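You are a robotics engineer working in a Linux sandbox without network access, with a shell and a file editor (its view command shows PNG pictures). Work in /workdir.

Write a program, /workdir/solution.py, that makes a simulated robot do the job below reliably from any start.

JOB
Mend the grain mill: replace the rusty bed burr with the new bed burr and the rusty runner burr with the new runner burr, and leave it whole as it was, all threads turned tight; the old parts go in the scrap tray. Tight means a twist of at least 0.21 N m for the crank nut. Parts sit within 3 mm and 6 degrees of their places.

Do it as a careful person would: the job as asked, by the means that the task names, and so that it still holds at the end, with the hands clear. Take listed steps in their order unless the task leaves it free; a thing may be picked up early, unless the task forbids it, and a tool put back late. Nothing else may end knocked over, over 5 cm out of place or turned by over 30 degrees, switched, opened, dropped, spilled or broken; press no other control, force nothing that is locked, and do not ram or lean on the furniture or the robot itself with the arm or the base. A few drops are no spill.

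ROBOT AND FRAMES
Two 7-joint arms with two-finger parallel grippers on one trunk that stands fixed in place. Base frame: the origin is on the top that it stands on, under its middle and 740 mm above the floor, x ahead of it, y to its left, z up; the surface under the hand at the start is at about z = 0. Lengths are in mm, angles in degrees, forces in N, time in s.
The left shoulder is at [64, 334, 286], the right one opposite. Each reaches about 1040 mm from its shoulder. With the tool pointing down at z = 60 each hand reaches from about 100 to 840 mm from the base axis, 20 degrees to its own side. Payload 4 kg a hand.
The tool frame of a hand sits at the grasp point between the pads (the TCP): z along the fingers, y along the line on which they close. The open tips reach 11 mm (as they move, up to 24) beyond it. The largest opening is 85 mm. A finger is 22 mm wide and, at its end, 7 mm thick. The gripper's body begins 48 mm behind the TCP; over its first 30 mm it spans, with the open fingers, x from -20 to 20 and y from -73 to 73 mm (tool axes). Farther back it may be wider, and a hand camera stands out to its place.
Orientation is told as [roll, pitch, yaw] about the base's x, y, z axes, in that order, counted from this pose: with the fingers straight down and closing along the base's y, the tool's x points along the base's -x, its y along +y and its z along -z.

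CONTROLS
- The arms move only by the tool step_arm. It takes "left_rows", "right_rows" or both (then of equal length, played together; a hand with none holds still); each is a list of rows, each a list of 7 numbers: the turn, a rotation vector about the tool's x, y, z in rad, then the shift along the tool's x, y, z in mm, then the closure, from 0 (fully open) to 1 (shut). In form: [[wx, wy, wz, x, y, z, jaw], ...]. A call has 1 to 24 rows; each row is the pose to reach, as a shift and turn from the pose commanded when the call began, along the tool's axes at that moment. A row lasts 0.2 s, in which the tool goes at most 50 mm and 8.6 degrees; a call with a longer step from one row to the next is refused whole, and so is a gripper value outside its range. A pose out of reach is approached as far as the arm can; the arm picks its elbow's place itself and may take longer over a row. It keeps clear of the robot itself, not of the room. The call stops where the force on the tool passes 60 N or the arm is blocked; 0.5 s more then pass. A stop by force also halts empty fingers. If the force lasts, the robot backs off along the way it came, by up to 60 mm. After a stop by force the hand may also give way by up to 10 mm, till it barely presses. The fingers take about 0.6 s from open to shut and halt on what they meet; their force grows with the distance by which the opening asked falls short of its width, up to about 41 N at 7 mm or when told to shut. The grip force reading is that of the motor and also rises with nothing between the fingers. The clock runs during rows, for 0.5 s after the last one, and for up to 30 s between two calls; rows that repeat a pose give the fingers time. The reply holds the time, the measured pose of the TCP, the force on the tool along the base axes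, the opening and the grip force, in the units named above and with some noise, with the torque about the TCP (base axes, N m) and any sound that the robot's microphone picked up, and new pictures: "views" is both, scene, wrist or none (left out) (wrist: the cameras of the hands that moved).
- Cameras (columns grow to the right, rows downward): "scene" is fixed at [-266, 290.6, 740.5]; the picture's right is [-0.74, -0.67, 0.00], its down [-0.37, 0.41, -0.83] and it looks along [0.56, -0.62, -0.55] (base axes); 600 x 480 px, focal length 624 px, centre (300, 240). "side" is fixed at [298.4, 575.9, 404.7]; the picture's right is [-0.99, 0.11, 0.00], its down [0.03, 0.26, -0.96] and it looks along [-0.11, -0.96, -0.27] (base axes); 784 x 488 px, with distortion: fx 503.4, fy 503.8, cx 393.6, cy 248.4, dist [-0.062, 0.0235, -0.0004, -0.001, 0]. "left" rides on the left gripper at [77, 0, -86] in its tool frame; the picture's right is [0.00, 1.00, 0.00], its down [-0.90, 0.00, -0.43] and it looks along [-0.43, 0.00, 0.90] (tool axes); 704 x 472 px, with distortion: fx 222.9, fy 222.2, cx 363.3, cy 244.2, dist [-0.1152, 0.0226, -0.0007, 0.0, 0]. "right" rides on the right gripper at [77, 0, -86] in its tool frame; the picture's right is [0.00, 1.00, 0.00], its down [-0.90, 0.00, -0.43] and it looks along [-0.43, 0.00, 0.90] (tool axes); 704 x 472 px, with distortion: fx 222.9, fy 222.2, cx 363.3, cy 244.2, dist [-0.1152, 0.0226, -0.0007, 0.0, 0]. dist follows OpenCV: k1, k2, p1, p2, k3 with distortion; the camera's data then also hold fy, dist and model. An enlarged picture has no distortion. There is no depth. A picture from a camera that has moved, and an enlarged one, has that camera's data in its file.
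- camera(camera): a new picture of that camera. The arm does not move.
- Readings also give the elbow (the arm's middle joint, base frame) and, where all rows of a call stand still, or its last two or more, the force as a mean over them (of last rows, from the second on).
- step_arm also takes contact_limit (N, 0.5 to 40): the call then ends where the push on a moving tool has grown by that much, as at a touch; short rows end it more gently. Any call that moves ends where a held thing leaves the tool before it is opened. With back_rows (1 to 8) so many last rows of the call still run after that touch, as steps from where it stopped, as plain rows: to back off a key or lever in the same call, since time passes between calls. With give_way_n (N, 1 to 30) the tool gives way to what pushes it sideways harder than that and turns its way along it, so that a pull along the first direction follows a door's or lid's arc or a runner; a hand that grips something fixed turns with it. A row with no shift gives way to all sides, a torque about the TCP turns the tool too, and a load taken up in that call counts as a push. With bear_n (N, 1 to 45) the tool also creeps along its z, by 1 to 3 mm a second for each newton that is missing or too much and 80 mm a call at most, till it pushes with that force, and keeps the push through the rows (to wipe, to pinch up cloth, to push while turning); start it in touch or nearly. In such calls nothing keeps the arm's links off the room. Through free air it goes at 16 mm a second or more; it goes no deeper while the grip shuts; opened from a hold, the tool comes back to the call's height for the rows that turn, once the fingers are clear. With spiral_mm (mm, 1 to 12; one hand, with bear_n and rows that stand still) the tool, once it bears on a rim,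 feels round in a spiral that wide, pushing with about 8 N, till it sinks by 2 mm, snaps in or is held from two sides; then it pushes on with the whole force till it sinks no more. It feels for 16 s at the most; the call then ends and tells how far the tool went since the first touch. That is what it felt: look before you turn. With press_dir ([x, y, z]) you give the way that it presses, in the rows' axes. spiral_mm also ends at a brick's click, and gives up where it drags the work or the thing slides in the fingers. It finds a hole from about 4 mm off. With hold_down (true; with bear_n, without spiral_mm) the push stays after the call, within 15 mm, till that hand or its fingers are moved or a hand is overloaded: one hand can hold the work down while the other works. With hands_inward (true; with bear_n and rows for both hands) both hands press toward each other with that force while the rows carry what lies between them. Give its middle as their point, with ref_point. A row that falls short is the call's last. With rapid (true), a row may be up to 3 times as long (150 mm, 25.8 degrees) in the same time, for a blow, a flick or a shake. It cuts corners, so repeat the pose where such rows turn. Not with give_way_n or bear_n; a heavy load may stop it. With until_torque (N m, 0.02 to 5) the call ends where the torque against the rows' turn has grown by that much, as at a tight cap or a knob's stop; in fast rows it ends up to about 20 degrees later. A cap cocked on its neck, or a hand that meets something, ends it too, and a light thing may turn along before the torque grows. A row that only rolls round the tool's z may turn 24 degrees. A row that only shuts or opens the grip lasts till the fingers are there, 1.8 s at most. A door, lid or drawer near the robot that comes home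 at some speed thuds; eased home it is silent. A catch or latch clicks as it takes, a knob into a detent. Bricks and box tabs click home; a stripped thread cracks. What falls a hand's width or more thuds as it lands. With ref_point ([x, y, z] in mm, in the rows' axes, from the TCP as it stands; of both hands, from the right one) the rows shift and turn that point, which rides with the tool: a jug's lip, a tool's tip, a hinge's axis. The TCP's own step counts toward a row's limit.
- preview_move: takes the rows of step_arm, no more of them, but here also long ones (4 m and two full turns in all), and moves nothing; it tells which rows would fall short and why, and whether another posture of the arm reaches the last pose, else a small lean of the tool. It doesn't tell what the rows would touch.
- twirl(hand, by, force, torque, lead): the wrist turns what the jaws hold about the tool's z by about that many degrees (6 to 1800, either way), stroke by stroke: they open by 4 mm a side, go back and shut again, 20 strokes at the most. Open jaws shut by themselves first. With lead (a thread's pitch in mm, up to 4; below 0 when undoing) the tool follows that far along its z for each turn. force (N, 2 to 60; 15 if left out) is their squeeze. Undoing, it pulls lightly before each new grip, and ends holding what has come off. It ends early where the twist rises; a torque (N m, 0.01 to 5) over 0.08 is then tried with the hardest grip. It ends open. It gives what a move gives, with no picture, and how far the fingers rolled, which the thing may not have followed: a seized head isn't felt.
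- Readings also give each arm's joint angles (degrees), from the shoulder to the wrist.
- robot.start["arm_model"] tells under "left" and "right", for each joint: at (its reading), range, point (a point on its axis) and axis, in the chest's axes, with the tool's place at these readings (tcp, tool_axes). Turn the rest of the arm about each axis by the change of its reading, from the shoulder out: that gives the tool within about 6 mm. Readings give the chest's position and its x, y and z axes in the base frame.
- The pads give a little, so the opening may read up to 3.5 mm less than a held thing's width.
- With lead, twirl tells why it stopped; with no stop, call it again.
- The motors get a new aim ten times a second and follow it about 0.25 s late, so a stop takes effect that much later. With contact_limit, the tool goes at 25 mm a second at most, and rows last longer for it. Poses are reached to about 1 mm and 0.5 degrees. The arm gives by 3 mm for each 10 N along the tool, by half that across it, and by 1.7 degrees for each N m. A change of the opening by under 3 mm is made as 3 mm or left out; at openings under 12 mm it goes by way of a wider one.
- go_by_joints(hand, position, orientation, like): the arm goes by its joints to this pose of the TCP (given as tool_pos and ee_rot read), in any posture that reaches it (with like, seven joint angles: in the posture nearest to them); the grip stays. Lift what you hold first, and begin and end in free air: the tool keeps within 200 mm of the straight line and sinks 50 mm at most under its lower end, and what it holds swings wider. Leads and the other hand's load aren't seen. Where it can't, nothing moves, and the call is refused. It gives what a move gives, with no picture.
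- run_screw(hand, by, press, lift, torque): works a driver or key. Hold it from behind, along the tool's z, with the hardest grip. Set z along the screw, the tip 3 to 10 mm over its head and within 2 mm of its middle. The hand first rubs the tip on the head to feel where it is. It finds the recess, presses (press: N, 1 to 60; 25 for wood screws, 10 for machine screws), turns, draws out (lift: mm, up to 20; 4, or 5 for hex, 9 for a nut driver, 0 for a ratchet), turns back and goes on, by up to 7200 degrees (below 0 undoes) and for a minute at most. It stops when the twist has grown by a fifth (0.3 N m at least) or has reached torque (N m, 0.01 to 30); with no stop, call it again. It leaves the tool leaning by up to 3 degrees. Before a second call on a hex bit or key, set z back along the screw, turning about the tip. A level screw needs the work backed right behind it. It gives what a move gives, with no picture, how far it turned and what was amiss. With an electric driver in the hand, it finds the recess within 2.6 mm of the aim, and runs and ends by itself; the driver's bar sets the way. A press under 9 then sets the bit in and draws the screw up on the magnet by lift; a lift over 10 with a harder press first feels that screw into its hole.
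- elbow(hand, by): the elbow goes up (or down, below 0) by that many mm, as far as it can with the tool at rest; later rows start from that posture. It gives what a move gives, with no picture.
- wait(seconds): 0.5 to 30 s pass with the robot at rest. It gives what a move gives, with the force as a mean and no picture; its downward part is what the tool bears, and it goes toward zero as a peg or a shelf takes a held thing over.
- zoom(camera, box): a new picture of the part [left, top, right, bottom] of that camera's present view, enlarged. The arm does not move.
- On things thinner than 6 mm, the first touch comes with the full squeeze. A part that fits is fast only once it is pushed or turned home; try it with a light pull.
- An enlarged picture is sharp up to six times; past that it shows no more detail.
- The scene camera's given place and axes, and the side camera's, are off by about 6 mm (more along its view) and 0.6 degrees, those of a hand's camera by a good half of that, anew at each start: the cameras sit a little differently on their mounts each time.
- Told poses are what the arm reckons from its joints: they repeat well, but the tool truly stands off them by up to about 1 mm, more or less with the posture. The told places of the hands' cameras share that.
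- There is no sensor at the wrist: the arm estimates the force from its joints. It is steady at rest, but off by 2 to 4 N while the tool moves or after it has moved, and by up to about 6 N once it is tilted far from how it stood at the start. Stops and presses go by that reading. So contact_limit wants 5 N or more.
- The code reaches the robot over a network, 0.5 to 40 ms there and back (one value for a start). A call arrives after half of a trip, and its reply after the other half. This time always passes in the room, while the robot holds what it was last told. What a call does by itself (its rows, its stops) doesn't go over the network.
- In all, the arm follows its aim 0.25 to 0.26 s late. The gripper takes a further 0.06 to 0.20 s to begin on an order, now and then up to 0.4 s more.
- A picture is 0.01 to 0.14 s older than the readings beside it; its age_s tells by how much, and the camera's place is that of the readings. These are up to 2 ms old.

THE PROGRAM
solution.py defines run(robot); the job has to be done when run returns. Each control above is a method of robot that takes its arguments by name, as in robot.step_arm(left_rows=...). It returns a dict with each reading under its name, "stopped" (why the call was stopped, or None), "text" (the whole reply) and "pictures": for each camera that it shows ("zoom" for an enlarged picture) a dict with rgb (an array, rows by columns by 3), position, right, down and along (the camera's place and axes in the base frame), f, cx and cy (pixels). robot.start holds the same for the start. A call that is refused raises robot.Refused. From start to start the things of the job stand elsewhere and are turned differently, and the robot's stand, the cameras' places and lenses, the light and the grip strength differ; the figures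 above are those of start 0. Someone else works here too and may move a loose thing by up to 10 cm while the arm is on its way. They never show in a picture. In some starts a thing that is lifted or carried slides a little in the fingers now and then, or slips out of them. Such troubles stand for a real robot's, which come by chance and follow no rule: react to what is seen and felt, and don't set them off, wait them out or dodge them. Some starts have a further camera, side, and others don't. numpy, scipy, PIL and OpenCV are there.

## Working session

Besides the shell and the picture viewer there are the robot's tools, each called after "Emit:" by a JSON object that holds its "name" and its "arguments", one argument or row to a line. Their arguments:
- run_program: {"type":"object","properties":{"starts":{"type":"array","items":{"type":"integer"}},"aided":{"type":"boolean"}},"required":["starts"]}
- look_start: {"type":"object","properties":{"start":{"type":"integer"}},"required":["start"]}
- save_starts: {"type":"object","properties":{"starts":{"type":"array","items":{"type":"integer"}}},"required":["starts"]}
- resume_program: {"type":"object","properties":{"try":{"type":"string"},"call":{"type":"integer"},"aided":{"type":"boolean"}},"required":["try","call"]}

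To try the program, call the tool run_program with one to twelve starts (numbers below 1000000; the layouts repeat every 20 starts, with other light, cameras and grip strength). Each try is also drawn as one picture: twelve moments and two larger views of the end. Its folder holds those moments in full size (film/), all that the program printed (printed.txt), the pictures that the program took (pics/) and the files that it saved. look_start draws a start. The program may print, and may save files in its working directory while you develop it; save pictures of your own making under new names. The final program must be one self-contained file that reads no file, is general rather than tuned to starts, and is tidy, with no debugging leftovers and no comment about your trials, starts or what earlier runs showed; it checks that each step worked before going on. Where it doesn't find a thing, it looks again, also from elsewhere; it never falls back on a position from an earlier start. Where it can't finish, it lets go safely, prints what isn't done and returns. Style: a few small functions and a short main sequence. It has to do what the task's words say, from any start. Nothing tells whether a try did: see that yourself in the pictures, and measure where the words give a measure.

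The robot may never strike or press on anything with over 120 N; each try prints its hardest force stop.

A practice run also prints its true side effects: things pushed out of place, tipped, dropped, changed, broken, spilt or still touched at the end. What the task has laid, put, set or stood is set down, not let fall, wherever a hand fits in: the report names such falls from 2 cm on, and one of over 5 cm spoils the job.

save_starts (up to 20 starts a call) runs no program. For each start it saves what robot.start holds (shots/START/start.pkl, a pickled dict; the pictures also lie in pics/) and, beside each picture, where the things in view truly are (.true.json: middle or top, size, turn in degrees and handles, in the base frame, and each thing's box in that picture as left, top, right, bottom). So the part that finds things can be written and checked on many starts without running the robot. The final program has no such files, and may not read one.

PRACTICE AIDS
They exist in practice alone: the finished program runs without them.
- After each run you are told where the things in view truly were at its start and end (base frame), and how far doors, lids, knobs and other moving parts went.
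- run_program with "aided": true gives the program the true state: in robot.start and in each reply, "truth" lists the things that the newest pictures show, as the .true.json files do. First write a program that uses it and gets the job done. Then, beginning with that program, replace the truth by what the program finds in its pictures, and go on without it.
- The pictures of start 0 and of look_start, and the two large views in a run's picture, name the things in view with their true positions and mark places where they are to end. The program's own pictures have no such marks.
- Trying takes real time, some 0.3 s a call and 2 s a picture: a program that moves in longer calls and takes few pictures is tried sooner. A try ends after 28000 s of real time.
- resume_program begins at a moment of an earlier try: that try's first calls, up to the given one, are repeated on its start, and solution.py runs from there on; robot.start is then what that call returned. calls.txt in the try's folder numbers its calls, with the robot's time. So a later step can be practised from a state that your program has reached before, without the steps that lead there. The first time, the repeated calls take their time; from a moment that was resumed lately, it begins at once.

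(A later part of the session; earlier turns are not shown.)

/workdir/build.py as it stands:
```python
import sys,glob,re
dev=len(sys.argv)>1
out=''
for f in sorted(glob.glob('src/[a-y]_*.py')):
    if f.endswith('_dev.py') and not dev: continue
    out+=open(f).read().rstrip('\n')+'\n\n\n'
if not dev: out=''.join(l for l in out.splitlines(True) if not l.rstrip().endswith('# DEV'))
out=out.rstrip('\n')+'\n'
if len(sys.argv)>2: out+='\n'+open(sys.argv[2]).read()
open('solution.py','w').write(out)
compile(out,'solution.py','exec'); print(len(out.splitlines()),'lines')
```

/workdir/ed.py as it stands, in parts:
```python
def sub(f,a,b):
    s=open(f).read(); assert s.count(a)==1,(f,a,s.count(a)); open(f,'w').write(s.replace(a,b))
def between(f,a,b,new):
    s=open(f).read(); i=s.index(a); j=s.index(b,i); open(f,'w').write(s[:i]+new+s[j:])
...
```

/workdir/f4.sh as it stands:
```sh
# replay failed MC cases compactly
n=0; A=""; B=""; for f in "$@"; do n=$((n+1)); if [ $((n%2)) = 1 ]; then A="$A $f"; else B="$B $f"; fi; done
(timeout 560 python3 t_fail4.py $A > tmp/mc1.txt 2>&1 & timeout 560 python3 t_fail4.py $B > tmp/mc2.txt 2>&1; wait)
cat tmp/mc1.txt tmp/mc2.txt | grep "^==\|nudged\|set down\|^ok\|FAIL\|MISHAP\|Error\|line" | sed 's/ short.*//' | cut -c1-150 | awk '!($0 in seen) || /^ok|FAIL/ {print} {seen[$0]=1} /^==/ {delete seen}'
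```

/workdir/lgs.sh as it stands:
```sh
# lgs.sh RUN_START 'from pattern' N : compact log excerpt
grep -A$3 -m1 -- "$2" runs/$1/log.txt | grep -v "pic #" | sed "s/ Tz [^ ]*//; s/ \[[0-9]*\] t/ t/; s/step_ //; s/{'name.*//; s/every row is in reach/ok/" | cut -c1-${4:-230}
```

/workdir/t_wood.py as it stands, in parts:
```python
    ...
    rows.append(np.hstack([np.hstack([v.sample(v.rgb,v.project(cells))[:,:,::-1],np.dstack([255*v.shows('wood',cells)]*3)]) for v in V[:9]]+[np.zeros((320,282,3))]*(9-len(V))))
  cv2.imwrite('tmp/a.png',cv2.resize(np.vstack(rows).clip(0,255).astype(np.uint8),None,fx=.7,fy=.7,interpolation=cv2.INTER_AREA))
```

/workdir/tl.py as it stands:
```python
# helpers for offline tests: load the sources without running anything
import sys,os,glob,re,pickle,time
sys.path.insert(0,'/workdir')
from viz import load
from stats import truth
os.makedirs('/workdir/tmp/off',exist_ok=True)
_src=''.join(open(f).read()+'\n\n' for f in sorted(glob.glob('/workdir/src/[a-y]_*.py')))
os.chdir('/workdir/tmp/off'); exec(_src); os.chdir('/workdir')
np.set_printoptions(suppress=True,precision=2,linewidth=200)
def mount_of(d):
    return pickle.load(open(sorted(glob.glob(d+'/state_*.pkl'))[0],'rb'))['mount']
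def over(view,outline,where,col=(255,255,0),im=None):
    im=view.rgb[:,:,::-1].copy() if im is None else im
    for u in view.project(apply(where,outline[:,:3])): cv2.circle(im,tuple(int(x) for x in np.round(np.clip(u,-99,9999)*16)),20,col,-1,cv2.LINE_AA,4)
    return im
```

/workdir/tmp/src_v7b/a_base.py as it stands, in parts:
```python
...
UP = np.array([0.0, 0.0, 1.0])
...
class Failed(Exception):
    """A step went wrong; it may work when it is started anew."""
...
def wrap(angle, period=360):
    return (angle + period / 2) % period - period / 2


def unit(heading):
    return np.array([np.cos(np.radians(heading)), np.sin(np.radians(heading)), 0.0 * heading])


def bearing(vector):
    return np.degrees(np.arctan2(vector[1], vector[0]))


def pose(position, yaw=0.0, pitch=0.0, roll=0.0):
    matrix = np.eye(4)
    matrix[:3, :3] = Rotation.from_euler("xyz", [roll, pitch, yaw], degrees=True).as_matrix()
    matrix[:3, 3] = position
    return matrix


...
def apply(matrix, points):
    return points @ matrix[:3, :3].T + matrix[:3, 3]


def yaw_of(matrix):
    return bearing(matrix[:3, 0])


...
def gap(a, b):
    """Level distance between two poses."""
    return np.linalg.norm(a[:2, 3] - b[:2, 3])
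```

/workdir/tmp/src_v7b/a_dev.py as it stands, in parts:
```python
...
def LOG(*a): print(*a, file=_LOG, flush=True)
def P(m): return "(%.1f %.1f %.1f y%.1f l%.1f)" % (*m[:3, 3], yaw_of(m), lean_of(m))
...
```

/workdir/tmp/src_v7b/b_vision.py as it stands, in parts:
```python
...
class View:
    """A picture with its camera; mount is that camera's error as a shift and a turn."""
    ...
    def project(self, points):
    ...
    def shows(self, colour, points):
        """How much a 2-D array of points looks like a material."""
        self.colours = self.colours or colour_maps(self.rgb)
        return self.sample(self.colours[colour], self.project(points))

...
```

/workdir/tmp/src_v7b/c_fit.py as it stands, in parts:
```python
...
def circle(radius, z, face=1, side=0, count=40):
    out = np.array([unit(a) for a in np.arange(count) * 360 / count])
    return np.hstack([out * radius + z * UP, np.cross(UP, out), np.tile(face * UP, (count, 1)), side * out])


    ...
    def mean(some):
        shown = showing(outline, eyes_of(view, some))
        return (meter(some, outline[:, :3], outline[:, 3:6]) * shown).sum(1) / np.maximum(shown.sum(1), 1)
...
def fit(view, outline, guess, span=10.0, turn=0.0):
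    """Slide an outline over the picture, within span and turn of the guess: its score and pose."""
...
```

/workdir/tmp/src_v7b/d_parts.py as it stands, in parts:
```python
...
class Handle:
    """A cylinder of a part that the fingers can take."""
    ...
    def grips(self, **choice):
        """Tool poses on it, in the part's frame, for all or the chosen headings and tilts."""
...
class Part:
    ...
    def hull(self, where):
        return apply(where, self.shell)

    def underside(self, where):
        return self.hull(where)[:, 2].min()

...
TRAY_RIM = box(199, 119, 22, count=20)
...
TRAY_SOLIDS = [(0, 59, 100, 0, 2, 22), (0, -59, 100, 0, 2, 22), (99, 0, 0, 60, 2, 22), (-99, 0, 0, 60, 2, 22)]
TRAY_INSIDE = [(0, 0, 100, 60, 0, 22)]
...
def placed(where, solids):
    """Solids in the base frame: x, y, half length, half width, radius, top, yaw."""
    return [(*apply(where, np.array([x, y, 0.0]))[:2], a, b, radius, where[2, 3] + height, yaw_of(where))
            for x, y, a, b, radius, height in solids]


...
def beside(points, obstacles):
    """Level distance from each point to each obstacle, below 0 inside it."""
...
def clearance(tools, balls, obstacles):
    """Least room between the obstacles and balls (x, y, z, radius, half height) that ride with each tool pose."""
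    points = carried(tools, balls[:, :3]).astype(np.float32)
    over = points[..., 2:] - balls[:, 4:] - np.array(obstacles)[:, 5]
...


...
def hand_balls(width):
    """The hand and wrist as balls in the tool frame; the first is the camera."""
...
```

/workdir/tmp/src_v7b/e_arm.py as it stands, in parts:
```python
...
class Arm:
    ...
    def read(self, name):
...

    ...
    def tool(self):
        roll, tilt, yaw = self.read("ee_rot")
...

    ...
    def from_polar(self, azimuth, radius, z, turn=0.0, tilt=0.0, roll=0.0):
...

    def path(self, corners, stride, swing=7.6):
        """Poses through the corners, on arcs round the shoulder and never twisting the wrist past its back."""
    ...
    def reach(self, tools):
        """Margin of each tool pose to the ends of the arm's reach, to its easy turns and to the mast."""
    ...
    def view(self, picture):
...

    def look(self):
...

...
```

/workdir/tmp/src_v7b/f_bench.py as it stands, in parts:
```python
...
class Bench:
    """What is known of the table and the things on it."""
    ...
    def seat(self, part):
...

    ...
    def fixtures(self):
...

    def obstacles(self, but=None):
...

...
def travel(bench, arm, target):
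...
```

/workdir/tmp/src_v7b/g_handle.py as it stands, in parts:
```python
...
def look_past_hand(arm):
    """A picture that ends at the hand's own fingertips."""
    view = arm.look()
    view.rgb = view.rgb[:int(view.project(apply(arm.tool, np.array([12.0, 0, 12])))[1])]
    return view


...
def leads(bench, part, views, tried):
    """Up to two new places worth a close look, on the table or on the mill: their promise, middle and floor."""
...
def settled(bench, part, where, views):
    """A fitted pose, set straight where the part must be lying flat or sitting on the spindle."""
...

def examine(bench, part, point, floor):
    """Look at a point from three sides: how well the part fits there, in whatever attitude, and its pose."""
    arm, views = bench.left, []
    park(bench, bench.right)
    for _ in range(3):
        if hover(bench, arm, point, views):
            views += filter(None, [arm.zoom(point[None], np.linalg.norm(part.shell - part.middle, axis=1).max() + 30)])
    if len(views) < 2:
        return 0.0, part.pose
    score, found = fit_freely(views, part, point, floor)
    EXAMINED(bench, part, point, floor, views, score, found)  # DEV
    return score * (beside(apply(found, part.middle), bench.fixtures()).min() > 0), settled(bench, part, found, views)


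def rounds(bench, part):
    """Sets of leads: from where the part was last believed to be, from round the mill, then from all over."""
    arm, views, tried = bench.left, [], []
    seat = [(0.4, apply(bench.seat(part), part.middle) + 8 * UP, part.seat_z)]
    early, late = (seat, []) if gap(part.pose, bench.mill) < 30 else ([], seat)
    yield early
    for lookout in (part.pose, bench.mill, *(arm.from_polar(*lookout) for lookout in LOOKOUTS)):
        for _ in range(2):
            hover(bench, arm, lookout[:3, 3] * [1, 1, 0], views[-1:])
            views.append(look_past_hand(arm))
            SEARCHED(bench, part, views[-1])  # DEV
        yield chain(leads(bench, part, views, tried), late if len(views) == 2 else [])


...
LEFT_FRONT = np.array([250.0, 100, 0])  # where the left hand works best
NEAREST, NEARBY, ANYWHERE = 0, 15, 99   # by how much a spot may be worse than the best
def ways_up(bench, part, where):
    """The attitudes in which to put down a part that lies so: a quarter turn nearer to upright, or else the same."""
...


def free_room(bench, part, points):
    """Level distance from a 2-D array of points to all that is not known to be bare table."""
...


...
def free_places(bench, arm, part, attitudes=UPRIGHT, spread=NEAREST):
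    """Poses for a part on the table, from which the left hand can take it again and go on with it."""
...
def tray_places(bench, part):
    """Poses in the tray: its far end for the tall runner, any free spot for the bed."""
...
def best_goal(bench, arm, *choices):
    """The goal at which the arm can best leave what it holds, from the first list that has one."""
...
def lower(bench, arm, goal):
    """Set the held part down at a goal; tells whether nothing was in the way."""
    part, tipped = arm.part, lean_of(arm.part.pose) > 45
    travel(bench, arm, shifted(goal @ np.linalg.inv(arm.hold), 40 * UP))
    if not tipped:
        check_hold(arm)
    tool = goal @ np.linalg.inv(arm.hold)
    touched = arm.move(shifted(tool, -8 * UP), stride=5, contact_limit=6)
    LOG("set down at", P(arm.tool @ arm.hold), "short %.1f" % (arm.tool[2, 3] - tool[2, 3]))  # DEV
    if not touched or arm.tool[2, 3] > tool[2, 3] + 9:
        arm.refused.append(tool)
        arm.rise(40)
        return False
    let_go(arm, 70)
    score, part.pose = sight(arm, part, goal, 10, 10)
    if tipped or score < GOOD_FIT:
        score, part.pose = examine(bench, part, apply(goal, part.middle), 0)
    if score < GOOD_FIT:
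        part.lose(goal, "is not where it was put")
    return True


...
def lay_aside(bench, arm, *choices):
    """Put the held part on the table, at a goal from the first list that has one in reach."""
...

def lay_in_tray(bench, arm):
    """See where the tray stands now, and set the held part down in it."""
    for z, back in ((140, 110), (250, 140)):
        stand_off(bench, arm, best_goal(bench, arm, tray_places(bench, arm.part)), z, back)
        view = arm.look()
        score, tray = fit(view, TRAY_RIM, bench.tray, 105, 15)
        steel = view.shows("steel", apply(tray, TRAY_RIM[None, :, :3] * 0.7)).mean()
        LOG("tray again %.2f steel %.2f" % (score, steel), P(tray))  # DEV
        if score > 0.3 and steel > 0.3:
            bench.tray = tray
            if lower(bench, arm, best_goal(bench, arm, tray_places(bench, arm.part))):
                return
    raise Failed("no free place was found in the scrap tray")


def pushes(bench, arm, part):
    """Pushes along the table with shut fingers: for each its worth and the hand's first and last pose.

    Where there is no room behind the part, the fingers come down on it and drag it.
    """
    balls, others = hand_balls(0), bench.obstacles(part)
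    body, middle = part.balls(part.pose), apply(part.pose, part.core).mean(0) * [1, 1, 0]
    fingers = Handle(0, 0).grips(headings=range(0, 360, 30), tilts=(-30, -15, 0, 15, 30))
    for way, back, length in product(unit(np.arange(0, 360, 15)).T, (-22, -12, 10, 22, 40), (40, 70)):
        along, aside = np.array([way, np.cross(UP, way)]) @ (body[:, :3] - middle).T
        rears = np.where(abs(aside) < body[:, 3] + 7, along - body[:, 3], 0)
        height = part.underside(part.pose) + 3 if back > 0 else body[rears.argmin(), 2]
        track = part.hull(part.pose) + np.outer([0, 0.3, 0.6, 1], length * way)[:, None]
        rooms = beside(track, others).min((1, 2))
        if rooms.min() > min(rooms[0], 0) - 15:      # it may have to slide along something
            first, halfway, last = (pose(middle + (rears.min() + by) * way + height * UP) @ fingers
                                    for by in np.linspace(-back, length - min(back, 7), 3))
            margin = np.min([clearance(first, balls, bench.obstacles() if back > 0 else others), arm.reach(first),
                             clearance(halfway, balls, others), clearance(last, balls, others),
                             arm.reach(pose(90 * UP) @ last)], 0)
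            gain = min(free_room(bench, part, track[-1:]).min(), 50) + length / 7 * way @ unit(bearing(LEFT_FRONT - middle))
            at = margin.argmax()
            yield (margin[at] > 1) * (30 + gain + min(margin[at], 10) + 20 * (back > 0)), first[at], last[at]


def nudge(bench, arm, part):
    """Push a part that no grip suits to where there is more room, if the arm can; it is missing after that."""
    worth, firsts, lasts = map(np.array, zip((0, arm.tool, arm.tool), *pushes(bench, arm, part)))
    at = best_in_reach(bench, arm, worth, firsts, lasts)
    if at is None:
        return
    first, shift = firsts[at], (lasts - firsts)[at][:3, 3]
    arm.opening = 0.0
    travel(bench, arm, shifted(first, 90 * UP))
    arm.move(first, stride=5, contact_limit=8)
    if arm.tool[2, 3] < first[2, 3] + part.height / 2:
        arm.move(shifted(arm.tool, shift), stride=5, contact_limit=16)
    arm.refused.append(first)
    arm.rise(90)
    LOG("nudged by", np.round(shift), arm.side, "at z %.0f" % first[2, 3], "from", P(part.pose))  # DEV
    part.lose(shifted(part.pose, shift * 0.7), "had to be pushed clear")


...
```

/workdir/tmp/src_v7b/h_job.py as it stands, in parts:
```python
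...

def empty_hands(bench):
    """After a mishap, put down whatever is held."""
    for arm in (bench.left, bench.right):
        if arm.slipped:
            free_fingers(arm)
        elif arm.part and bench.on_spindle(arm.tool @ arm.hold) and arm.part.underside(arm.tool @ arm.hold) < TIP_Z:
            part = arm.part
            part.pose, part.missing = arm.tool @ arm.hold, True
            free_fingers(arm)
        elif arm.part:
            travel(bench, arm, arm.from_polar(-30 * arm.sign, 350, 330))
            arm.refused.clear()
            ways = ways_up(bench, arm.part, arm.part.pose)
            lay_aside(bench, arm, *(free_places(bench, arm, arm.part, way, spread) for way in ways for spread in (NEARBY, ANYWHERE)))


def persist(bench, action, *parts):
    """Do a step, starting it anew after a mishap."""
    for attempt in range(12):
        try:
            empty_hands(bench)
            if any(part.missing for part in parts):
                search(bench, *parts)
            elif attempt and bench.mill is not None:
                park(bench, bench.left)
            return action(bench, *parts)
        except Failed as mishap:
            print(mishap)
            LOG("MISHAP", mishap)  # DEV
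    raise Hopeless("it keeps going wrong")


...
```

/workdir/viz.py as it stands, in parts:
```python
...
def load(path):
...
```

```bash
cd /workdir; cat > t_trayfit.py <<'EOF'
exec(open('tl.py').read())
out=[]
for d in sys.argv[1:]:
    fs=sorted(glob.glob('runs/%s/w*.pkl'%d))
    for f in fs[::max(1,len(fs)//7)]:
        w=pickle.load(open(f,'rb')); v=View({**w['picture'],'rgb':w['picture']['rgb'].astype(np.float32)},w['mount']); v.rgb=v.rgb[:275]
        t=w['truth'].get('scrap tray'); 
        if t is None: continue
        px=v.project(apply(w['tray'],TRAY_RIM[:,:3])); vis=((px>0)&(px<[704,275])).all(1).mean()
        sc,T=fit(v,TRAY_RIM,w['tray'],105,15); steel=v.shows('steel',apply(T,TRAY_RIM[None,:,:3]*.7)).mean()
        out.append((sc,steel,vis,np.linalg.norm(T[:2,3]-t['centre'][:2]),abs(wrap(yaw_of(T)-t['yaw'],180)),np.linalg.norm(w['tray'][:2,3]-t['centre'][:2]),f[5:]))
for o in sorted(out,reverse=True): print('%.2f steel %.2f vis %.2f err %.0f yaw %.0f moved %.0f %s'%o)
EOF
(timeout 500 python3 t_trayfit.py 018_start140 018_start144 018_start145 018_start148 018_start141 > tmp/o1.txt 2>&1 & timeout 500 python3 t_trayfit.py 018_start152 018_start157 018_start159 018_start147 018_start155 > tmp/o2.txt 2>&1; wait); cat tmp/o1.txt tmp/o2.txt | sort -r | head -62
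```

```text
0.74 steel 1.00 vis 1.00 err 6 yaw 0 moved 5 018_start152/w125.pkl
0.73 steel 0.80 vis 1.00 err 7 yaw 0 moved 7 018_start145/w138.pkl
0.64 steel 1.00 vis 1.00 err 7 yaw 1 moved 43 018_start140/w190.pkl
0.64 steel 1.00 vis 0.74 err 7 yaw 0 moved 74 018_start140/w323.pkl
0.63 steel 1.00 vis 1.00 err 4 yaw 1 moved 5 018_start152/w221.pkl
0.62 steel 1.00 vis 1.00 err 4 yaw 1 moved 5 018_start152/w317.pkl
0.61 steel 1.00 vis 0.94 err 4 yaw 1 moved 0 018_start144/w148.pkl
0.60 steel 1.00 vis 1.00 err 8 yaw 1 moved 37 018_start144/w185.pkl
0.57 steel 1.00 vis 0.78 err 5 yaw 1 moved 5 018_start152/w377.pkl
0.56 steel 0.99 vis 0.76 err 6 yaw 0 moved 5 018_start152/w184.pkl
0.55 steel 0.99 vis 0.64 err 6 yaw 1 moved 59 018_start140/w224.pkl
0.53 steel 1.00 vis 0.74 err 2 yaw 1 moved 74 018_start140/w383.pkl
0.52 steel 1.00 vis 0.75 err 2 yaw 1 moved 74 018_start140/w460.pkl
0.49 steel 0.73 vis 0.74 err 42 yaw 0 moved 1 018_start144/w306.pkl
0.47 steel 0.76 vis 0.64 err 6 yaw 0 moved 5 018_start152/w281.pkl
0.42 steel 0.67 vis 0.61 err 6 yaw 1 moved 7 018_start155/w132.pkl
0.39 steel 0.66 vis 0.59 err 3 yaw 1 moved 5 018_start159/w093.pkl
0.37 steel 0.83 vis 0.75 err 21 yaw 0 moved 3 018_start159/w304.pkl
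0.36 steel 0.63 vis 0.78 err 32 yaw 0 moved 3 018_start147/w446.pkl
0.34 steel 0.81 vis 0.74 err 30 yaw 0 moved 5 018_start159/w166.pkl
0.34 steel 0.49 vis 0.54 err 85 yaw 1 moved 3 018_start147/w314.pkl
0.31 steel 0.40 vis 0.55 err 1 yaw 1 moved 37 018_start144/w182.pkl
0.31 steel 0.22 vis 0.39 err 106 yaw 0 moved 3 018_start145/w510.pkl
0.31 steel 0.00 vis 0.41 err 164 yaw 4 moved 34 018_start148/w170.pkl
0.30 steel 0.31 vis 0.62 err 49 yaw 1 moved 3 018_start159/w417.pkl
0.30 steel 0.30 vis 0.38 err 108 yaw 0 moved 1 018_start144/w303.pkl
0.30 steel 0.00 vis 0.41 err 168 yaw 4 moved 34 018_start148/w250.pkl
0.27 steel 0.21 vis 0.51 err 135 yaw 4 moved 0 018_start157/w135.pkl
0.27 steel 0.12 vis 0.25 err 122 yaw 0 moved 3 018_start159/w301.pkl
0.27 steel 0.09 vis 0.57 err 163 yaw 1 moved 34 018_start148/w506.pkl
0.26 steel 0.00 vis 0.11 err 154 yaw 2 moved 34 018_start148/w449.pkl
0.26 steel 0.00 vis 0.09 err 153 yaw 1 moved 34 018_start148/w361.pkl
0.25 steel 0.14 vis 0.25 err 123 yaw 1 moved 5 018_start159/w163.pkl
0.25 steel 0.01 vis 0.06 err 134 yaw 0 moved 7 018_start148/w107.pkl
0.24 steel 0.43 vis 0.40 err 104 yaw 2 moved 0 018_start144/w109.pkl
0.24 steel 0.05 vis 0.14 err 125 yaw 0 moved 3 018_start147/w449.pkl
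0.23 steel 0.35 vis 0.45 err 37 yaw 2 moved 3 018_start155/w433.pkl
0.23 steel 0.28 vis 0.29 err 4 yaw 1 moved 5 018_start141/w153.pkl
0.23 steel 0.10 vis 0.25 err 117 yaw 2 moved 5 018_start159/w172.pkl
0.23 steel 0.00 vis 0.14 err 125 yaw 0 moved 0 018_start157/w168.pkl
0.23 steel 0.00 vis 0.07 err 119 yaw 2 moved 5 018_start159/w090.pkl
0.23 steel 0.00 vis 0.04 err 124 yaw 0 moved 0 018_start157/w240.pkl
0.23 steel 0.00 vis 0.00 err 128 yaw 3 moved 7 018_start155/w129.pkl
0.22 steel 0.54 vis 0.20 err 155 yaw 2 moved 0 018_start144/w106.pkl
0.22 steel 0.00 vis 0.00 err 124 yaw 0 moved 5 018_start141/w147.pkl
0.21 steel 0.43 vis 0.39 err 31 yaw 3 moved 3 018_start155/w332.pkl
0.21 steel 0.00 vis 0.06 err 125 yaw 0 moved 5 018_start140/w116.pkl
0.20 steel 0.04 vis 0.12 err 114 yaw 0 moved 3 018_start147/w452.pkl
0.20 steel 0.02 vis 0.06 err 116 yaw 1 moved 0 018_start144/w145.pkl
0.20 steel 0.01 vis 0.09 err 121 yaw 2 moved 3 018_start145/w498.pkl
0.19 steel 0.02 vis 0.10 err 121 yaw 1 moved 3 018_start145/w264.pkl
0.19 steel 0.00 vis 0.00 err 116 yaw 0 moved 3 018_start147/w311.pkl
0.17 steel 0.09 vis 0.24 err 99 yaw 1 moved 5 018_start159/w169.pkl
0.17 steel 0.03 vis 0.16 err 117 yaw 1 moved 3 018_start145/w349.pkl
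0.17 steel 0.01 vis 0.11 err 117 yaw 2 moved 5 018_start140/w132.pkl
0.17 steel 0.00 vis 0.00 err 98 yaw 1 moved 3 018_start155/w430.pkl
0.16 steel 0.34 vis 0.25 err 148 yaw 0 moved 34 018_start148/w490.pkl
0.15 steel 0.04 vis 0.12 err 57 yaw 22 moved 3 018_start141/w259.pkl
0.14 steel 0.00 vis 0.00 err 113 yaw 1 moved 3 018_start141/w440.pkl
0.13 steel 0.10 vis 0.17 err 16 yaw 1 moved 5 018_start152/w094.pkl
0.12 steel 0.19 vis 0.19 err 67 yaw 7 moved 34 018_start148/w290.pkl
0.12 steel 0.07 vis 0.06 err 58 yaw 13 moved 3 018_start159/w334.pkl
```

```bash
cd /workdir; cat > e1.py <<'EOF'
from ed import *
sub(G,'''def examine(bench, part, point, floor):''','''def possible(bench, part, where):
    """Whether a part can lie so, and is no picture on the leaflet, wall of the tray or burr below its seat."""
    off_fixtures = beside(apply(where, part.middle), bench.fixtures()).min()
    off_walls = beside(apply(where, part.core), placed(bench.tray, TRAY_SOLIDS)).min(1).mean()
    sunk = gap(where, bench.mill) < 12 and where[2, 3] < part.seat_z - 6
    return off_fixtures > 0 and off_walls > 4 and not sunk


def examine(bench, part, point, floor):''')
sub(G,'''    return score * (beside(apply(found, part.middle), bench.fixtures()).min() > 0), settled(bench, part, found, views)
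''','''    return score if possible(bench, part, found) else 0.0, settled(bench, part, found, views)


def see_tray(bench, view, enough):
    """Note where the tray stands now; tells whether it shows well enough for that."""
    score, tray = fit(view, TRAY_RIM, bench.tray, 105, 15)
    steel = view.shows("steel", apply(tray, TRAY_RIM[None, :, :3] * 0.7)).mean()
    LOG("tray again %.2f steel %.2f" % (score, steel), P(tray))  # DEV
    if min(score, steel) > enough:
        bench.tray = tray
    return min(score, steel) > enough
''')
sub(G,'''            views.append(look_past_hand(arm))
''','''            views.append(look_past_hand(arm))
            see_tray(bench, views[-1], 0.52)
''')
between(G,'''        view = arm.look()
        score, tray = fit(view, TRAY_RIM''','''    raise Failed("no free place was found in the scrap tray")''','''        if see_tray(bench, arm.look(), 0.3) and lower(bench, arm, best_goal(bench, arm, tray_places(bench, arm.part))):
            return
''')
sub(G,'''    if not touched or arm.tool[2, 3] > tool[2, 3] + 9:
''','''    if not touched or arm.tool[2, 3] > tool[2, 3] + (25 if tipped else 9):     # a tipped part sags in the fingers
''')
sub(G,'''    if arm.tool[2, 3] < first[2, 3] + part.height / 2:
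''','''    if arm.tool[2, 3] < first[2, 3] + np.ptp(part.hull(part.pose)[:, 2]) / 2 + 5:
''')
between(G,'''def pushes(bench, arm, part):''','''def nudge(''','''def can_slide(bench, part, shift):
    """Whether a part can go so far over the table, if need be along something, without taking the tray with it."""
    track = part.hull(part.pose) + np.outer([0, 0.3, 0.6, 1], shift)[:, None]
    rooms = beside(track, bench.obstacles(part)).min((1, 2))
    in_tray = beside(track[:, track[0, :, 2] < 20], placed(bench.tray, TRAY_INSIDE)) < 0
    return rooms.min() > min(rooms[0], 0) - 15 and (in_tray == in_tray[0]).all()


def pushes(bench, arm, part):
    """Pushes along the table with shut fingers: for each its worth and the hand's first and last pose.

    Where there is no room behind the part, the fingers come down on it and drag it.
    """
    balls, others = hand_balls(0), bench.obstacles(part)
    body, middle = part.balls(part.pose), apply(part.pose, part.core).mean(0) * [1, 1, 0]
    fingers = Handle(0, 0).grips(headings=range(0, 360, 30), tilts=(-30, -15, 0, 15, 30))
    for way, length in product(unit(np.arange(0, 360, 15)).T, (40, 70)):
        along, aside = np.array([way, np.cross(UP, way)]) @ (body[:, :3] - middle).T
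        rears = np.where(abs(aside) < body[:, 3] + 7, along - body[:, 3], 0)
        room = min(free_room(bench, part, part.hull(part.pose)[None] + length * way).min(), 50)
        gain = room + length / 7 * way @ unit(bearing(LEFT_FRONT - middle))
        for back in (-22, -12, 10, 22, 40) if can_slide(bench, part, length * way) else ():
            height = part.underside(part.pose) + 3 if back > 0 else body[rears.argmin(), 2]
            first, halfway, last = (pose(middle + (rears.min() + by) * way + height * UP) @ fingers
                                    for by in np.linspace(-back, length - min(back, 7), 3))
            margin = np.min([clearance(first, balls, bench.obstacles() if back > 0 else others), arm.reach(first),
                             clearance(halfway, balls, others), clearance(last, balls, others),
                             arm.reach(pose(90 * UP) @ last)], 0)
            at = margin.argmax()
            yield (margin[at] > 1) * (30 + gain + min(margin[at], 10) + 20 * (back > 0)), first[at], last[at]


''')
between(H,'''            travel(bench, arm, arm.from_polar(-30 * arm.sign, 350, 330))''','''def persist(''','''            put_down_anywhere(bench, arm)


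''')
sub(H,'''def empty_hands(bench):''','''def put_down_anywhere(bench, arm):
    """Put the held part on the table as near to upright as can be, or else back where it lay."""
    part = arm.part
    travel(bench, arm, arm.from_polar(-30 * arm.sign, 350, 330))
    arm.refused.clear()
    choices = [free_places(bench, arm, part, attitudes, spread)
               for attitudes in ways_up(bench, part, part.pose) for spread in (NEARBY, ANYWHERE)]
    lay_aside(bench, arm, *choices, [part.pose] if part.underside(part.pose) < 3 else [])


def empty_hands(bench):''')
EOF
python3 e1.py; rm e1.py; cat ed.py; python3 build.py dev; grep -n "^def lay_in_tray" -A12 src/g_handle.py; grep -n "^def nudge" -B3 -A3 src/g_handle.py;  grep -n "^def empty_hands" -A18 src/h_job.py; cat t_fail4.py | cut -c1-250
```

```text
def sub(f,a,b):
    s=open(f).read(); assert s.count(a)==1,(f,a,s.count(a)); open(f,'w').write(s.replace(a,b))
def between(f,a,b,new):
    s=open(f).read(); i=s.index(a); j=s.index(b,i); open(f,'w').write(s[:i]+new+s[j:])
A,B,C,D,E,F,G,H=('/workdir/src/'+n+'.py' for n in ('a_base','b_vision','c_fit','d_parts','e_arm','f_bench','g_handle','h_job'))
1809 lines
388:def lay_in_tray(bench, arm):
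389-    """See where the tray stands now, and set the held part down in it."""
390-    for z, back in ((140, 110), (250, 140)):
391-        stand_off(bench, arm, best_goal(bench, arm, tray_places(bench, arm.part)), z, back)
392-        if see_tray(bench, arm.look(), 0.3) and lower(bench, arm, best_goal(bench, arm, tray_places(bench, arm.part))):
393-            return
394-    raise Failed("no free place was found in the scrap tray")
395-
396-
397-def can_slide(bench, part, shift):
398-    """Whether a part can go so far over the table, if need be along something, without taking the tray with it."""
399-    track = part.hull(part.pose) + np.outer([0, 0.3, 0.6, 1], shift)[:, None]
400-    rooms = beside(track, bench.obstacles(part)).min((1, 2))
426-            yield (margin[at] > 1) * (30 + gain + min(margin[at], 10) + 20 * (back > 0)), first[at], last[at]
427-
428-
429:def nudge(bench, arm, part):
430-    """Push a part that no grip suits to where there is more room, if the arm can; it is missing after that."""
431-    worth, firsts, lasts = map(np.array, zip((0, arm.tool, arm.tool), *pushes(bench, arm, part)))
432-    at = best_in_reach(bench, arm, worth, firsts, lasts)
175:def empty_hands(bench):
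176-    """After a mishap, put down whatever is held."""
177-    for arm in (bench.left, bench.right):
178-        if arm.slipped:
179-            free_fingers(arm)
180-        elif arm.part and bench.on_spindle(arm.tool @ arm.hold) and arm.part.underside(arm.tool @ arm.hold) < TIP_Z:
181-            part = arm.part
182-            part.pose, part.missing = arm.tool @ arm.hold, True
183-            free_fingers(arm)
184-        elif arm.part:
185-            put_down_anywhere(bench, arm)
186-
187-
188-def persist(bench, action, *parts):
189-    """Do a step, starting it anew after a mishap."""
190-    for attempt in range(12):
191-        try:
192-            empty_hands(bench)
193-            if any(part.missing for part in parts):
# replay a failed MC case from its first state
import sys
src=open('t_mc.py').read(); a=src.index('for it in range'); sys.argv=[sys.argv[0],'99']+sys.argv[1:]
exec(src[:a])
for f in sys.argv[2:]:
    mill,tray,others,poses,name,K,late,*bare=pickle.load(open(f,'rb')); _LOG=sys.stdout; r=Mock(K); b=Bench(Arm(r,'left'),Arm(r,'right')); survey(b); r.t=11
    for p,w in zip(b.parts,poses): p.pose=w
    if bare: b.mill,b.tray,b.others,b.bare=mill,tray,others,bare[0]
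    part=getattr(b,name); print('==',f,K,P(part.pose),'mill',mill[:2,3])
    action=scrap if part is b.old_runner else take_off if not late else (lambda b,p:pick_up(b,p,seats(b,p)))
    try: persist(b,action,part); print('ok')
    except (Failed,Hopeless) as e: print('FAIL',e)
```

```bash
cd /workdir; cat > t_poss.py <<'EOF'
exec(open('tl.py').read())
import collections; C=collections.Counter()
for d in sorted(glob.glob('runs/01[368]_start*')):
    sts=sorted(glob.glob(d+'/state_*.pkl'),key=os.path.getmtime)
    if not sts: continue
    s=pickle.load(open(sts[0],'rb')); b=Bench(None,None); b.mill,b.tray,b.others=s['mill'],s['tray'],[o for o in s['others'] if np.hypot(o[0]-s['tray'][0,3],o[1]-s['tray'][1,3])>30]
    for f in sorted(glob.glob(d+'/e*.pkl')):
        e=pickle.load(open(f,'rb')); 
        if e['score']<.24: continue
        part=[p for p in b.parts if p.name==e['name']][0]; t=e['truth'].get({"hopper":"mill hopper","crank":"mill crank"}.get(part.name,part.name)); tr=e['truth'].get('scrap tray')
        if not t: continue
        if tr: b.tray=pose([*tr['centre'][:2],0],tr['yaw'])
        err=np.linalg.norm(apply(e['found'],np.array([41.*(part.name=='crank'),0,part.height/2]))-t['centre']); good=err<12; ok=possible(b,part,e['found']); C[good,bool(ok)]+=1
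        if good!=ok: print(f[5:],part.name,'%.2f err %.0f'%(e['score'],err),'passes' if ok else 'REJECTED',P(e['found']),'walls %.1f'%beside(apply(e['found'],part.core),placed(b.tray,TRAY_SOLIDS)).min(1).mean())
print(C)
EOF
timeout 560 python3 t_poss.py | tail -50
```

```text
013_start106/e078.pkl new bed burr 0.60 err 74 passes (468.4 407.4 -1.2 y-150.1 l0.1) walls 713.3
013_start111/e194.pkl crank 0.46 err 345 passes (407.7 291.2 15.1 y104.1 l99.4) walls 430.4
013_start111/e204.pkl crank 0.36 err 88 passes (323.0 82.7 162.6 y85.8 l110.4) walls 209.2
013_start115/e181.pkl crank 0.31 err 368 passes (273.7 -69.3 19.7 y178.0 l100.5) walls 255.2
013_start117/e124.pkl crank nut 0.35 err 2339 passes (381.5 295.8 18.5 y4.4 l113.8) walls 608.4
013_start117/e154.pkl crank 0.48 err 30 passes (408.2 -57.4 4.6 y-88.2 l19.7) walls 251.5
013_start117/e164.pkl crank 0.50 err 31 passes (408.3 -57.7 4.9 y-88.5 l20.5) walls 251.3
013_start117/e264.pkl rusty bed burr 0.55 err 166 passes (376.7 -113.5 -0.2 y-16.7 l0.5) walls 211.2
016_start121/e153.pkl crank 0.25 err 321 passes (291.8 -115.6 150.1 y-87.8 l41.5) walls 183.3
016_start121/e168.pkl crank 0.31 err 31 passes (29.0 50.2 15.0 y-23.3 l90.0) walls 425.3
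016_start121/e406.pkl new runner burr 0.24 err 363 passes (287.2 -392.3 29.0 y-179.6 l91.1) walls 14.7
016_start122/e153.pkl crank 0.32 err 96 passes (254.6 -121.3 14.8 y18.6 l72.9) walls 247.9
016_start127/e121.pkl crank 0.31 err 282 passes (214.2 -53.2 19.6 y-3.7 l67.4) walls 259.2
016_start127/e130.pkl crank 0.26 err 276 passes (217.8 -57.1 14.3 y-6.0 l73.1) walls 254.3
016_start134/e193.pkl new bed burr 0.65 err 114 passes (186.5 103.0 12.0 y141.9 l180.0) walls 323.1
016_start138/e465.pkl crank 0.26 err 222 passes (303.0 -150.9 159.2 y28.2 l88.8) walls 180.4
018_start140/e206.pkl crank 0.42 err 160 passes (115.5 -547.4 24.7 y-21.3 l127.0) walls 6.6
018_start140/e238.pkl crank 0.38 err 179 passes (186.3 -610.4 20.5 y130.4 l127.0) walls 11.0
018_start140/e336.pkl crank 0.40 err 165 passes (140.1 -583.8 30.2 y136.0 l127.5) walls 12.1
018_start140/e399.pkl crank 0.40 err 167 passes (139.1 -585.3 27.7 y137.4 l127.5) walls 10.1
018_start140/e473.pkl crank 0.40 err 168 passes (140.0 -585.0 27.7 y140.2 l127.1) walls 9.7
Counter({(np.True_, True): 156, (np.False_, True): 21, (np.False_, False): 5})
```

```bash
cd /workdir; rm -f tmp/mock/r1[45]*; python3 t_cases.py 018 2>&1 | cut -c1-110 | tail -40
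```

```text
140 crank (261.5 -165.8 14.3 y-96.9 l73.1) e153.pkl | crank err 4.1 lean err 1.2 (232.3 -451.9 19.2 y86.8 l129
141 hopper (282.2 187.0 0.0 y-75.4 l0.0) e203.pkl | hopper err 1.2 lean err 0.0 (282.2 187.0 0.0 y-77.3 l0.0) 
141 new_bed (508.7 135.5 12.0 y40.2 l180.0) e272.pkl | new bed burr err 1.5 lean err 0.0 (508.7 135.5 12.0 y40
141 new_runner (329.2 40.5 0.0 y-29.7 l0.0) e453.pkl | new runner burr err 0.6 lean err 0.0 (329.2 40.5 0.0 y-
144 crank (268.9 1.3 0.0 y13.9 l0.0) e119.pkl | crank err 0.3 lean err 0.0 (268.9 1.3 0.0 y13.9 l0.0) {'name':
144 old_runner (123.8 -296.5 31.4 y67.7 l111.4) e194.pkl | hopper err 0.9 lean err 0.0 (189.7 -130.7 81.0 y-83
144 old_runner (124.2 -297.1 30.7 y-111.8 l111.4) e203.pkl | rusty runner burr err 1.3 lean err 0.6 (124.2 -29
144 new_runner (161.0 151.4 0.0 y107.6 l0.0) e315.pkl | new runner burr err 0.6 lean err 0.0 (161.0 151.4 0.0 
145 old_runner (229.9 -495.3 31.4 y-85.9 l111.4) e150.pkl | rusty runner burr err 4.6 lean err 0.6 (229.9 -495
145 new_bed (518.4 122.8 0.0 y-136.7 l0.0) e200.pkl | new bed burr err 1.6 lean err 0.0 (518.4 122.8 0.0 y-136
147 new_runner (240.2 -129.5 104.0 y-76.6 l0.0) e230.pkl | new runner burr err 1.1 lean err 0.0 (239.9 -128.9 
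147 hopper (239.3 -129.6 81.0 y-144.2 l0.0) e276.pkl | hopper err 1.2 lean err 0.0 (239.9 -128.9 81.0 y-89.7 l
147 crank (189.7 158.0 15.0 y104.1 l90.0) e323.pkl | crank err 3.0 lean err 0.0 (189.7 158.0 15.0 y104.1 l90.0
147 nut (288.5 -157.5 81.0 y143.2 l0.0) e461.pkl | crank nut err 0.9 lean err 0.0 (288.5 -157.5 81.0 y-14.6 l0
148 crank (243.0 52.0 0.0 y6.4 l0.0) e120.pkl | crank err 1.9 lean err 0.0 (243.0 52.0 0.0 y6.4 l0.0) {'name':
152 nut (468.8 -182.6 14.6 y104.4 l90.0) e107.pkl | crank nut err 1.0 lean err 0.0 (468.8 -182.6 14.6 y104.4 l
155 hopper (84.7 -148.9 0.0 y-27.4 l0.0) e141.pkl | hopper err 1.4 lean err 0.0 (84.7 -148.9 0.0 y-60.0 l0.0) 
155 new_bed (252.8 118.7 0.0 y-27.4 l0.0) e209.pkl | new bed burr err 1.7 lean err 0.0 (252.8 118.7 0.0 y-27.4
155 new_runner (239.9 -128.3 104.0 y95.0 l0.0) e277.pkl | new runner burr err 1.1 lean err 0.0 (240.2 -128.9 1
155 crank (202.6 65.7 15.7 y-62.7 l163.6) e342.pkl | crank err 1.1 lean err 0.6 (202.6 65.7 15.7 y-62.7 l163.6
155 nut (284.4 6.3 -0.0 y-128.5 l0.0) e443.pkl | crank nut err 1.5 lean err 0.0 (284.4 6.3 0.0 y-15.9 l0.0) {'
157 crank (365.5 -117.2 0.7 y-82.5 l2.8) e118.pkl | crank err 1.2 lean err 0.0 (365.5 -117.2 0.0 y-82.5 l0.0) 
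159 nut (227.4 54.3 0.0 y20.7 l0.0) e103.pkl | crank nut err 1.8 lean err 0.0 (227.4 54.3 0.0 y44.8 l0.0) {'na
159 old_runner (340.7 -31.4 103.1 y175.5 l0.4) e190.pkl | rusty runner burr err 1.0 lean err 0.0 (340.8 -30.6 
159 new_runner (115.3 43.4 0.0 y147.3 l0.0) e314.pkl | new runner burr err 2.0 lean err 0.0 (115.3 43.4 0.0 y1
159 crank (142.6 88.4 0.0 y-143.5 l0.0) e427.pkl | crank err 1.2 lean err 0.0 (142.6 88.4 0.0 y-143.5 l0.0) {'
```

```bash
cd /workdir; cat > e1.py <<'EOF'
from ed import *
between(G,'def possible(','def examine(','''def possible(bench, part, where):
    """Whether a part can lie so, and is neither a picture on the leaflet nor the burr under its seat."""
    sunk = gap(where, bench.mill) < 12 and where[2, 3] < part.seat_z - 6
    return not sunk and beside(apply(where, part.middle), bench.fixtures()).min() > 0


''')
EOF
python3 e1.py; rm e1.py; python3 build.py dev; cat > t_leads.py <<'EOF'
exec(open('tl.py').read())
LOG=lambda *a:None
d='runs/'+sys.argv[1]; W=[pickle.load(open(d+'/w%s.pkl'%n,'rb')) for n in sys.argv[2:]]; w=W[0]
b=Bench(None,None); b.mill,b.tray,b.others=w['mill'],w['tray'],w['others']
for p,(q,m) in zip(b.parts,w['parts']): p.pose,p.missing=q,m
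part=[p for p in b.parts if p.name==w['name']][0]; views=[]; tried=[]; print(W[-1]['truth'][{"hopper":"mill hopper","crank":"mill crank"}.get(part.name,part.name)]['centre'],P(part.pose))
for w in W:
    v=View({**w['picture'],'rgb':w['picture']['rgb'].astype(np.float32)},w['mount']); v.rgb=v.rgb[:275]; views.append(v); print(see_tray(b,v,.52),P(b.tray))
    if len(views)%2==0: print([(round(p,2),q.round(),f) for p,q,f in leads(b,part,views,tried)])
EOF
ls runs/018_start140/w*.pkl runs/018_start148/w*.pkl | sed 's/.*start//' | tr '\n' ' '; python3 t_leads.py 018_start140 190 197 2>&1 | tail -4
```

```text
1807 lines
140/w116.pkl 140/w119.pkl 140/w132.pkl 140/w135.pkl 140/w190.pkl 140/w194.pkl 140/w224.pkl 140/w228.pkl 140/w323.pkl 140/w327.pkl 140/w383.pkl 140/w387.pkl 140/w460.pkl 140/w464.pkl 148/w107.pkl 148/w110.pkl 148/w155.pkl 148/w158.pkl 148/w170.pkl 148/w173.pkl 148/w176.pkl 148/w179.pkl 148/w182.pkl 148/w185.pkl 148/w242.pkl 148/w246.pkl 148/w250.pkl 148/w254.pkl 148/w270.pkl 148/w274.pkl 148/w290.pkl 148/w294.pkl 148/w353.pkl 148/w357.pkl 148/w361.pkl 148/w365.pkl 148/w393.pkl 148/w397.pkl 148/w449.pkl 148/w453.pkl 148/w457.pkl 148/w461.pkl 148/w490.pkl 148/w494.pkl 148/w498.pkl 148/w502.pkl 148/w506.pkl 148/w510.pkl   File "/workdir/t_leads.py", line 3, in <module>
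    d='runs/'+sys.argv[1]; W=[pickle.load(open(d+'/w%s.pkl'%n,'rb')) for n in sys.argv[2:]]; w=W[0]
                                          ~~~~^^^^^^^^^^^^^^^^^^^^^
FileNotFoundError: [Errno 2] No such file or directory: 'runs/018_start140/w197.pkl'
```

```bash
cd /workdir; python3 t_leads.py 018_start140 190 194 2>&1 | tail -4; python3 t_leads.py 018_start140 224 228 2>&1 | tail -4; python3 t_leads.py 018_start148 155 158 170 173 176 179 182 185 2>&1 | tail -14;  grep -h "^likely\|^examined" runs/018_start148/log.txt | sed "s/{'name.*//" | cut -c1-130 | head -16
```

```text
[197.0, -392.0, 14.0] (230.7 -380.1 19.2 y88.6 l129.8)
True (193.4 -473.7 0.0 y65.5 l0.0)
True (187.5 -475.6 0.0 y65.4 l0.0)
[(np.float64(0.39), array([ 195., -440.,   11.]), np.float64(0.0))]
[188.0, -393.0, 10.0] (134.2 -617.1 24.4 y-21.3 l127.0)
True (186.8 -504.4 0.0 y69.1 l0.0)
True (186.3 -504.1 0.0 y68.8 l0.0)
[(np.float64(0.49), array([ 185., -438.,   11.]), np.float64(0.0)), (np.float64(0.16), array([ 198., -605.,   11.]), np.float64(0.0))]
[448.0, -392.0, 19.0] (168.5 -100.6 196.0 y-108.3 l0.1)
False (185.0 -315.0 0.0 y90.0 l0.0)
False (185.0 -315.0 0.0 y90.0 l0.0)
[]
False (185.0 -315.0 0.0 y90.0 l0.0)
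True (182.3 -341.9 0.0 y89.6 l0.0)
[]
False (182.3 -341.9 0.0 y89.6 l0.0)
False (182.3 -341.9 0.0 y89.6 l0.0)
[]
False (182.3 -341.9 0.0 y89.6 l0.0)
False (182.3 -341.9 0.0 y89.6 l0.0)
[]
likely crank 0.66 [242.  50.  11.] TRUE (241.3 51.0 0.0 y7 l0)
examined crank 0.51 [242.  50.  11.] (243.0 52.0 0.0 y6.4 l0.0) middle [243.  52.  20.] 
likely rusty runner burr 0.40 [141. -29. 118.] TRUE (448.0 -392.0 -15.0 y-172 l112)
examined rusty runner burr 0.23 [141. -29. 118.] (141.6 -28.8 90.2 y105.3 l7.1) middle [145. -32. 124.] 
likely rusty runner burr 0.40 [141. -29. 118.] TRUE (448.0 -392.0 -15.0 y-172 l112)
examined rusty runner burr 0.22 [141. -29. 118.] (141.9 -29.9 89.1 y-146.6 l5.1) middle [141. -27. 123.] 
likely rusty runner burr 0.13 [112. -20.  92.] TRUE (448.0 -392.0 -15.0 y-172 l112)
examined rusty runner burr 0.20 [112. -20.  92.] (141.1 -31.4 87.4 y-88.3 l15.3) middle [143. -23. 120.] 
likely rusty runner burr 0.12 [152. -58.  92.] TRUE (448.0 -392.0 -15.0 y-172 l112)
examined rusty runner burr 0.23 [152. -58.  92.] (140.9 -29.5 89.6 y-30.2 l3.4) middle [143. -28. 124.] 
likely rusty runner burr 0.40 [141. -29. 118.] TRUE (448.0 -392.0 -15.0 y-172 l112)
examined rusty runner burr 0.23 [141. -29. 118.] (141.7 -28.6 90.4 y-62.7 l5.4) middle [140. -32. 124.] 
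likely rusty runner burr 0.12 [115. -45.  92.] TRUE (448.0 -392.0 -15.0 y-172 l112)
examined rusty runner burr 0.25 [115. -45.  92.] (141.9 -29.7 90.1 y96.2 l3.3) middle [141. -28. 124.] 
likely rusty runner burr 0.12 [152. -58.  92.] TRUE (448.0 -392.0 -15.0 y-172 l112)
examined rusty runner burr 0.22 [152. -58.  92.] (141.7 -30.1 89.0 y-26.8 l5.5) middle [140. -27. 123.] 
```

```bash
cd /workdir; python3 - <<'EOF'
import pickle,numpy as np
exec(open('tl.py').read())
c=list(pickle.load(open('tmp/mock/r140_crank.pkl','rb'))); e=pickle.load(open('runs/018_start140/e144.pkl','rb')); c[3][1]=e['found']; print(P(e['found'])); pickle.dump(tuple(c),open('tmp/mock/r140_crank.pkl','wb'))
EOF
python3 t_fail3.py r140_crank.pkl r152_nut.pkl | cut -c1-200; sh f4.sh r140_crank.pkl r152_nut.pkl r144_old_runner.pkl r147_crank.pkl
```

```text
(232.3 -451.9 19.2 y86.8 l129.8)
== r140_crank.pkl 0 (232.3 -451.9 19.2 y86.8 l129.8) mill [ 190.88684005 -181.91036364]
   left 30 none above floor
   left 30 none above floor
   left 22 n 67 fine 2 best reach 32 room 5.2 [58. 14. 14.] ball [-7.         23.         19.03076923  4.        ] obst [ 230. -371.    0.   60.    2.   22.   90.] max room 10
   left 22 none above floor
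   left 22 n 12 fine 0 best reach 0 room -6.8 [67. 13. -2.] ball [   0.    0. -322.   48.] obst [  60. -330.    0.    0.   50.  999.    0.] max room 10
   right 30 none above floor
   right 30 none above floor
   right 22 n 67 fine 0 best reach -30 room 8.5 [-161.  -16.   25.] ball [ -7.         -23.          19.03076923   4.        ] obst [ 230. -371.    0.   60.    2.   22.   90.] max room 10
   right 22 none above floor
   right 22 n 12 fine 0 best reach -33 room 9.3 [ 16.   6. -17.] ball [ 7.         23.         19.03076923  4.        ] obst [ 230. -371.    0.   60.    2.   22.   90.] max room 10
== r152_nut.pkl 12 (468.8 -182.6 14.6 y104.4 l90.0) mill [ 291.00070427 -129.91236217]
   left 29 n 62 fine 0 best reach 8 room 0.5 [-110.   -9.  -18.] ball [ -7.         -26.5         18.07058824   4.        ] obst [ 559. -139.  100.  212.    0.   18.    9.] max room 0
   left 29 n 62 fine 0 best reach 23 room -5.9 [66. 27. -3.] ball [ 7.         26.5        18.07058824  4.        ] obst [ 559. -139.  100.  212.    0.   18.    9.] max room -6
   right 29 n 62 fine 0 best reach 24 room 0.5 [-4.  9. 18.] ball [ 7.         26.5        18.07058824  4.        ] obst [ 559. -139.  100.  212.    0.   18.    9.] max room 0
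   right 29 n 62 fine 0 best reach -3 room -7.7 [-2. 27.  8.] ball [  7.         -26.5         18.07058824   4.        ] obst [ 559. -139.  100.  212.    0.   18.    9.] max room -6
== r140_crank.pkl 0 (232.3 -451.9 19.2 y86.8 l129.8) mill [ 190.88684005 -181.91036364]
set down at (82.1 159.6 19.2 y-33.2 l129.8)
set down at (494.4 211.0 15.0 y24.4 l90.0)
set down at (487.1 232.5 -0.0 y20.0 l0.0)
ok
== r144_old_runner.pkl 4 (124.2 -297.1 30.7 y-111.8 l111.4) mill [ 189.71783491 -130.65114694]
set down at (567.0 24.5 31.5 y-31.8 l111.4)
set down at (450.0 195.0 0.0 y140.0 l0.0)
set down at (214.0 -452.0 0.0 y120.0 l0.0)
ok
== r152_nut.pkl 12 (468.8 -182.6 14.6 y104.4 l90.0) mill [ 291.00070427 -129.91236217]
nudged by [-35. -61.   0.] left at z 41 from (468.8 -182.6 14.6 y104.4 l90.0)
MISHAP the crank nut had to be pushed clear
set down at (297.5 137.2 14.6 y-15.6 l90.0)
set down at (625.0 195.0 0.0 y-180.0 l0.0)
ok
== r147_crank.pkl 7 (189.7 158.0 15.0 y104.1 l90.0) mill [ 239.94650638 -128.92461628]
set down at (605.4 234.8 0.0 y-100.0 l0.0)
ok
```

```bash
cd /workdir; python3 - <<'EOF'
exec(open('tl.py').read())
ims=[]
for n in (155,158,170,173,176,179,182,185,498,502,506,510):
    w=pickle.load(open('runs/018_start148/w%d.pkl'%n,'rb')); v=View({**w['picture'],'rgb':w['picture']['rgb'].astype(np.float32)},w['mount']); im=w['picture']['rgb'][:290,:,::-1].copy()
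    u=v.project(np.array([448.,-392,19])); cv2.circle(im,tuple(int(x) for x in np.clip(u,-999,9999)),22,(0,0,255),2); cv2.putText(im,'%d %s'%(n,np.round(v.position)),(5,280),0,.7,(255,0,0),2); ims.append(im)
cv2.imwrite('tmp/a.png',np.vstack([np.hstack(ims[i:i+3]) for i in range(0,12,3)]))
EOF
```

```text
(no output)
```

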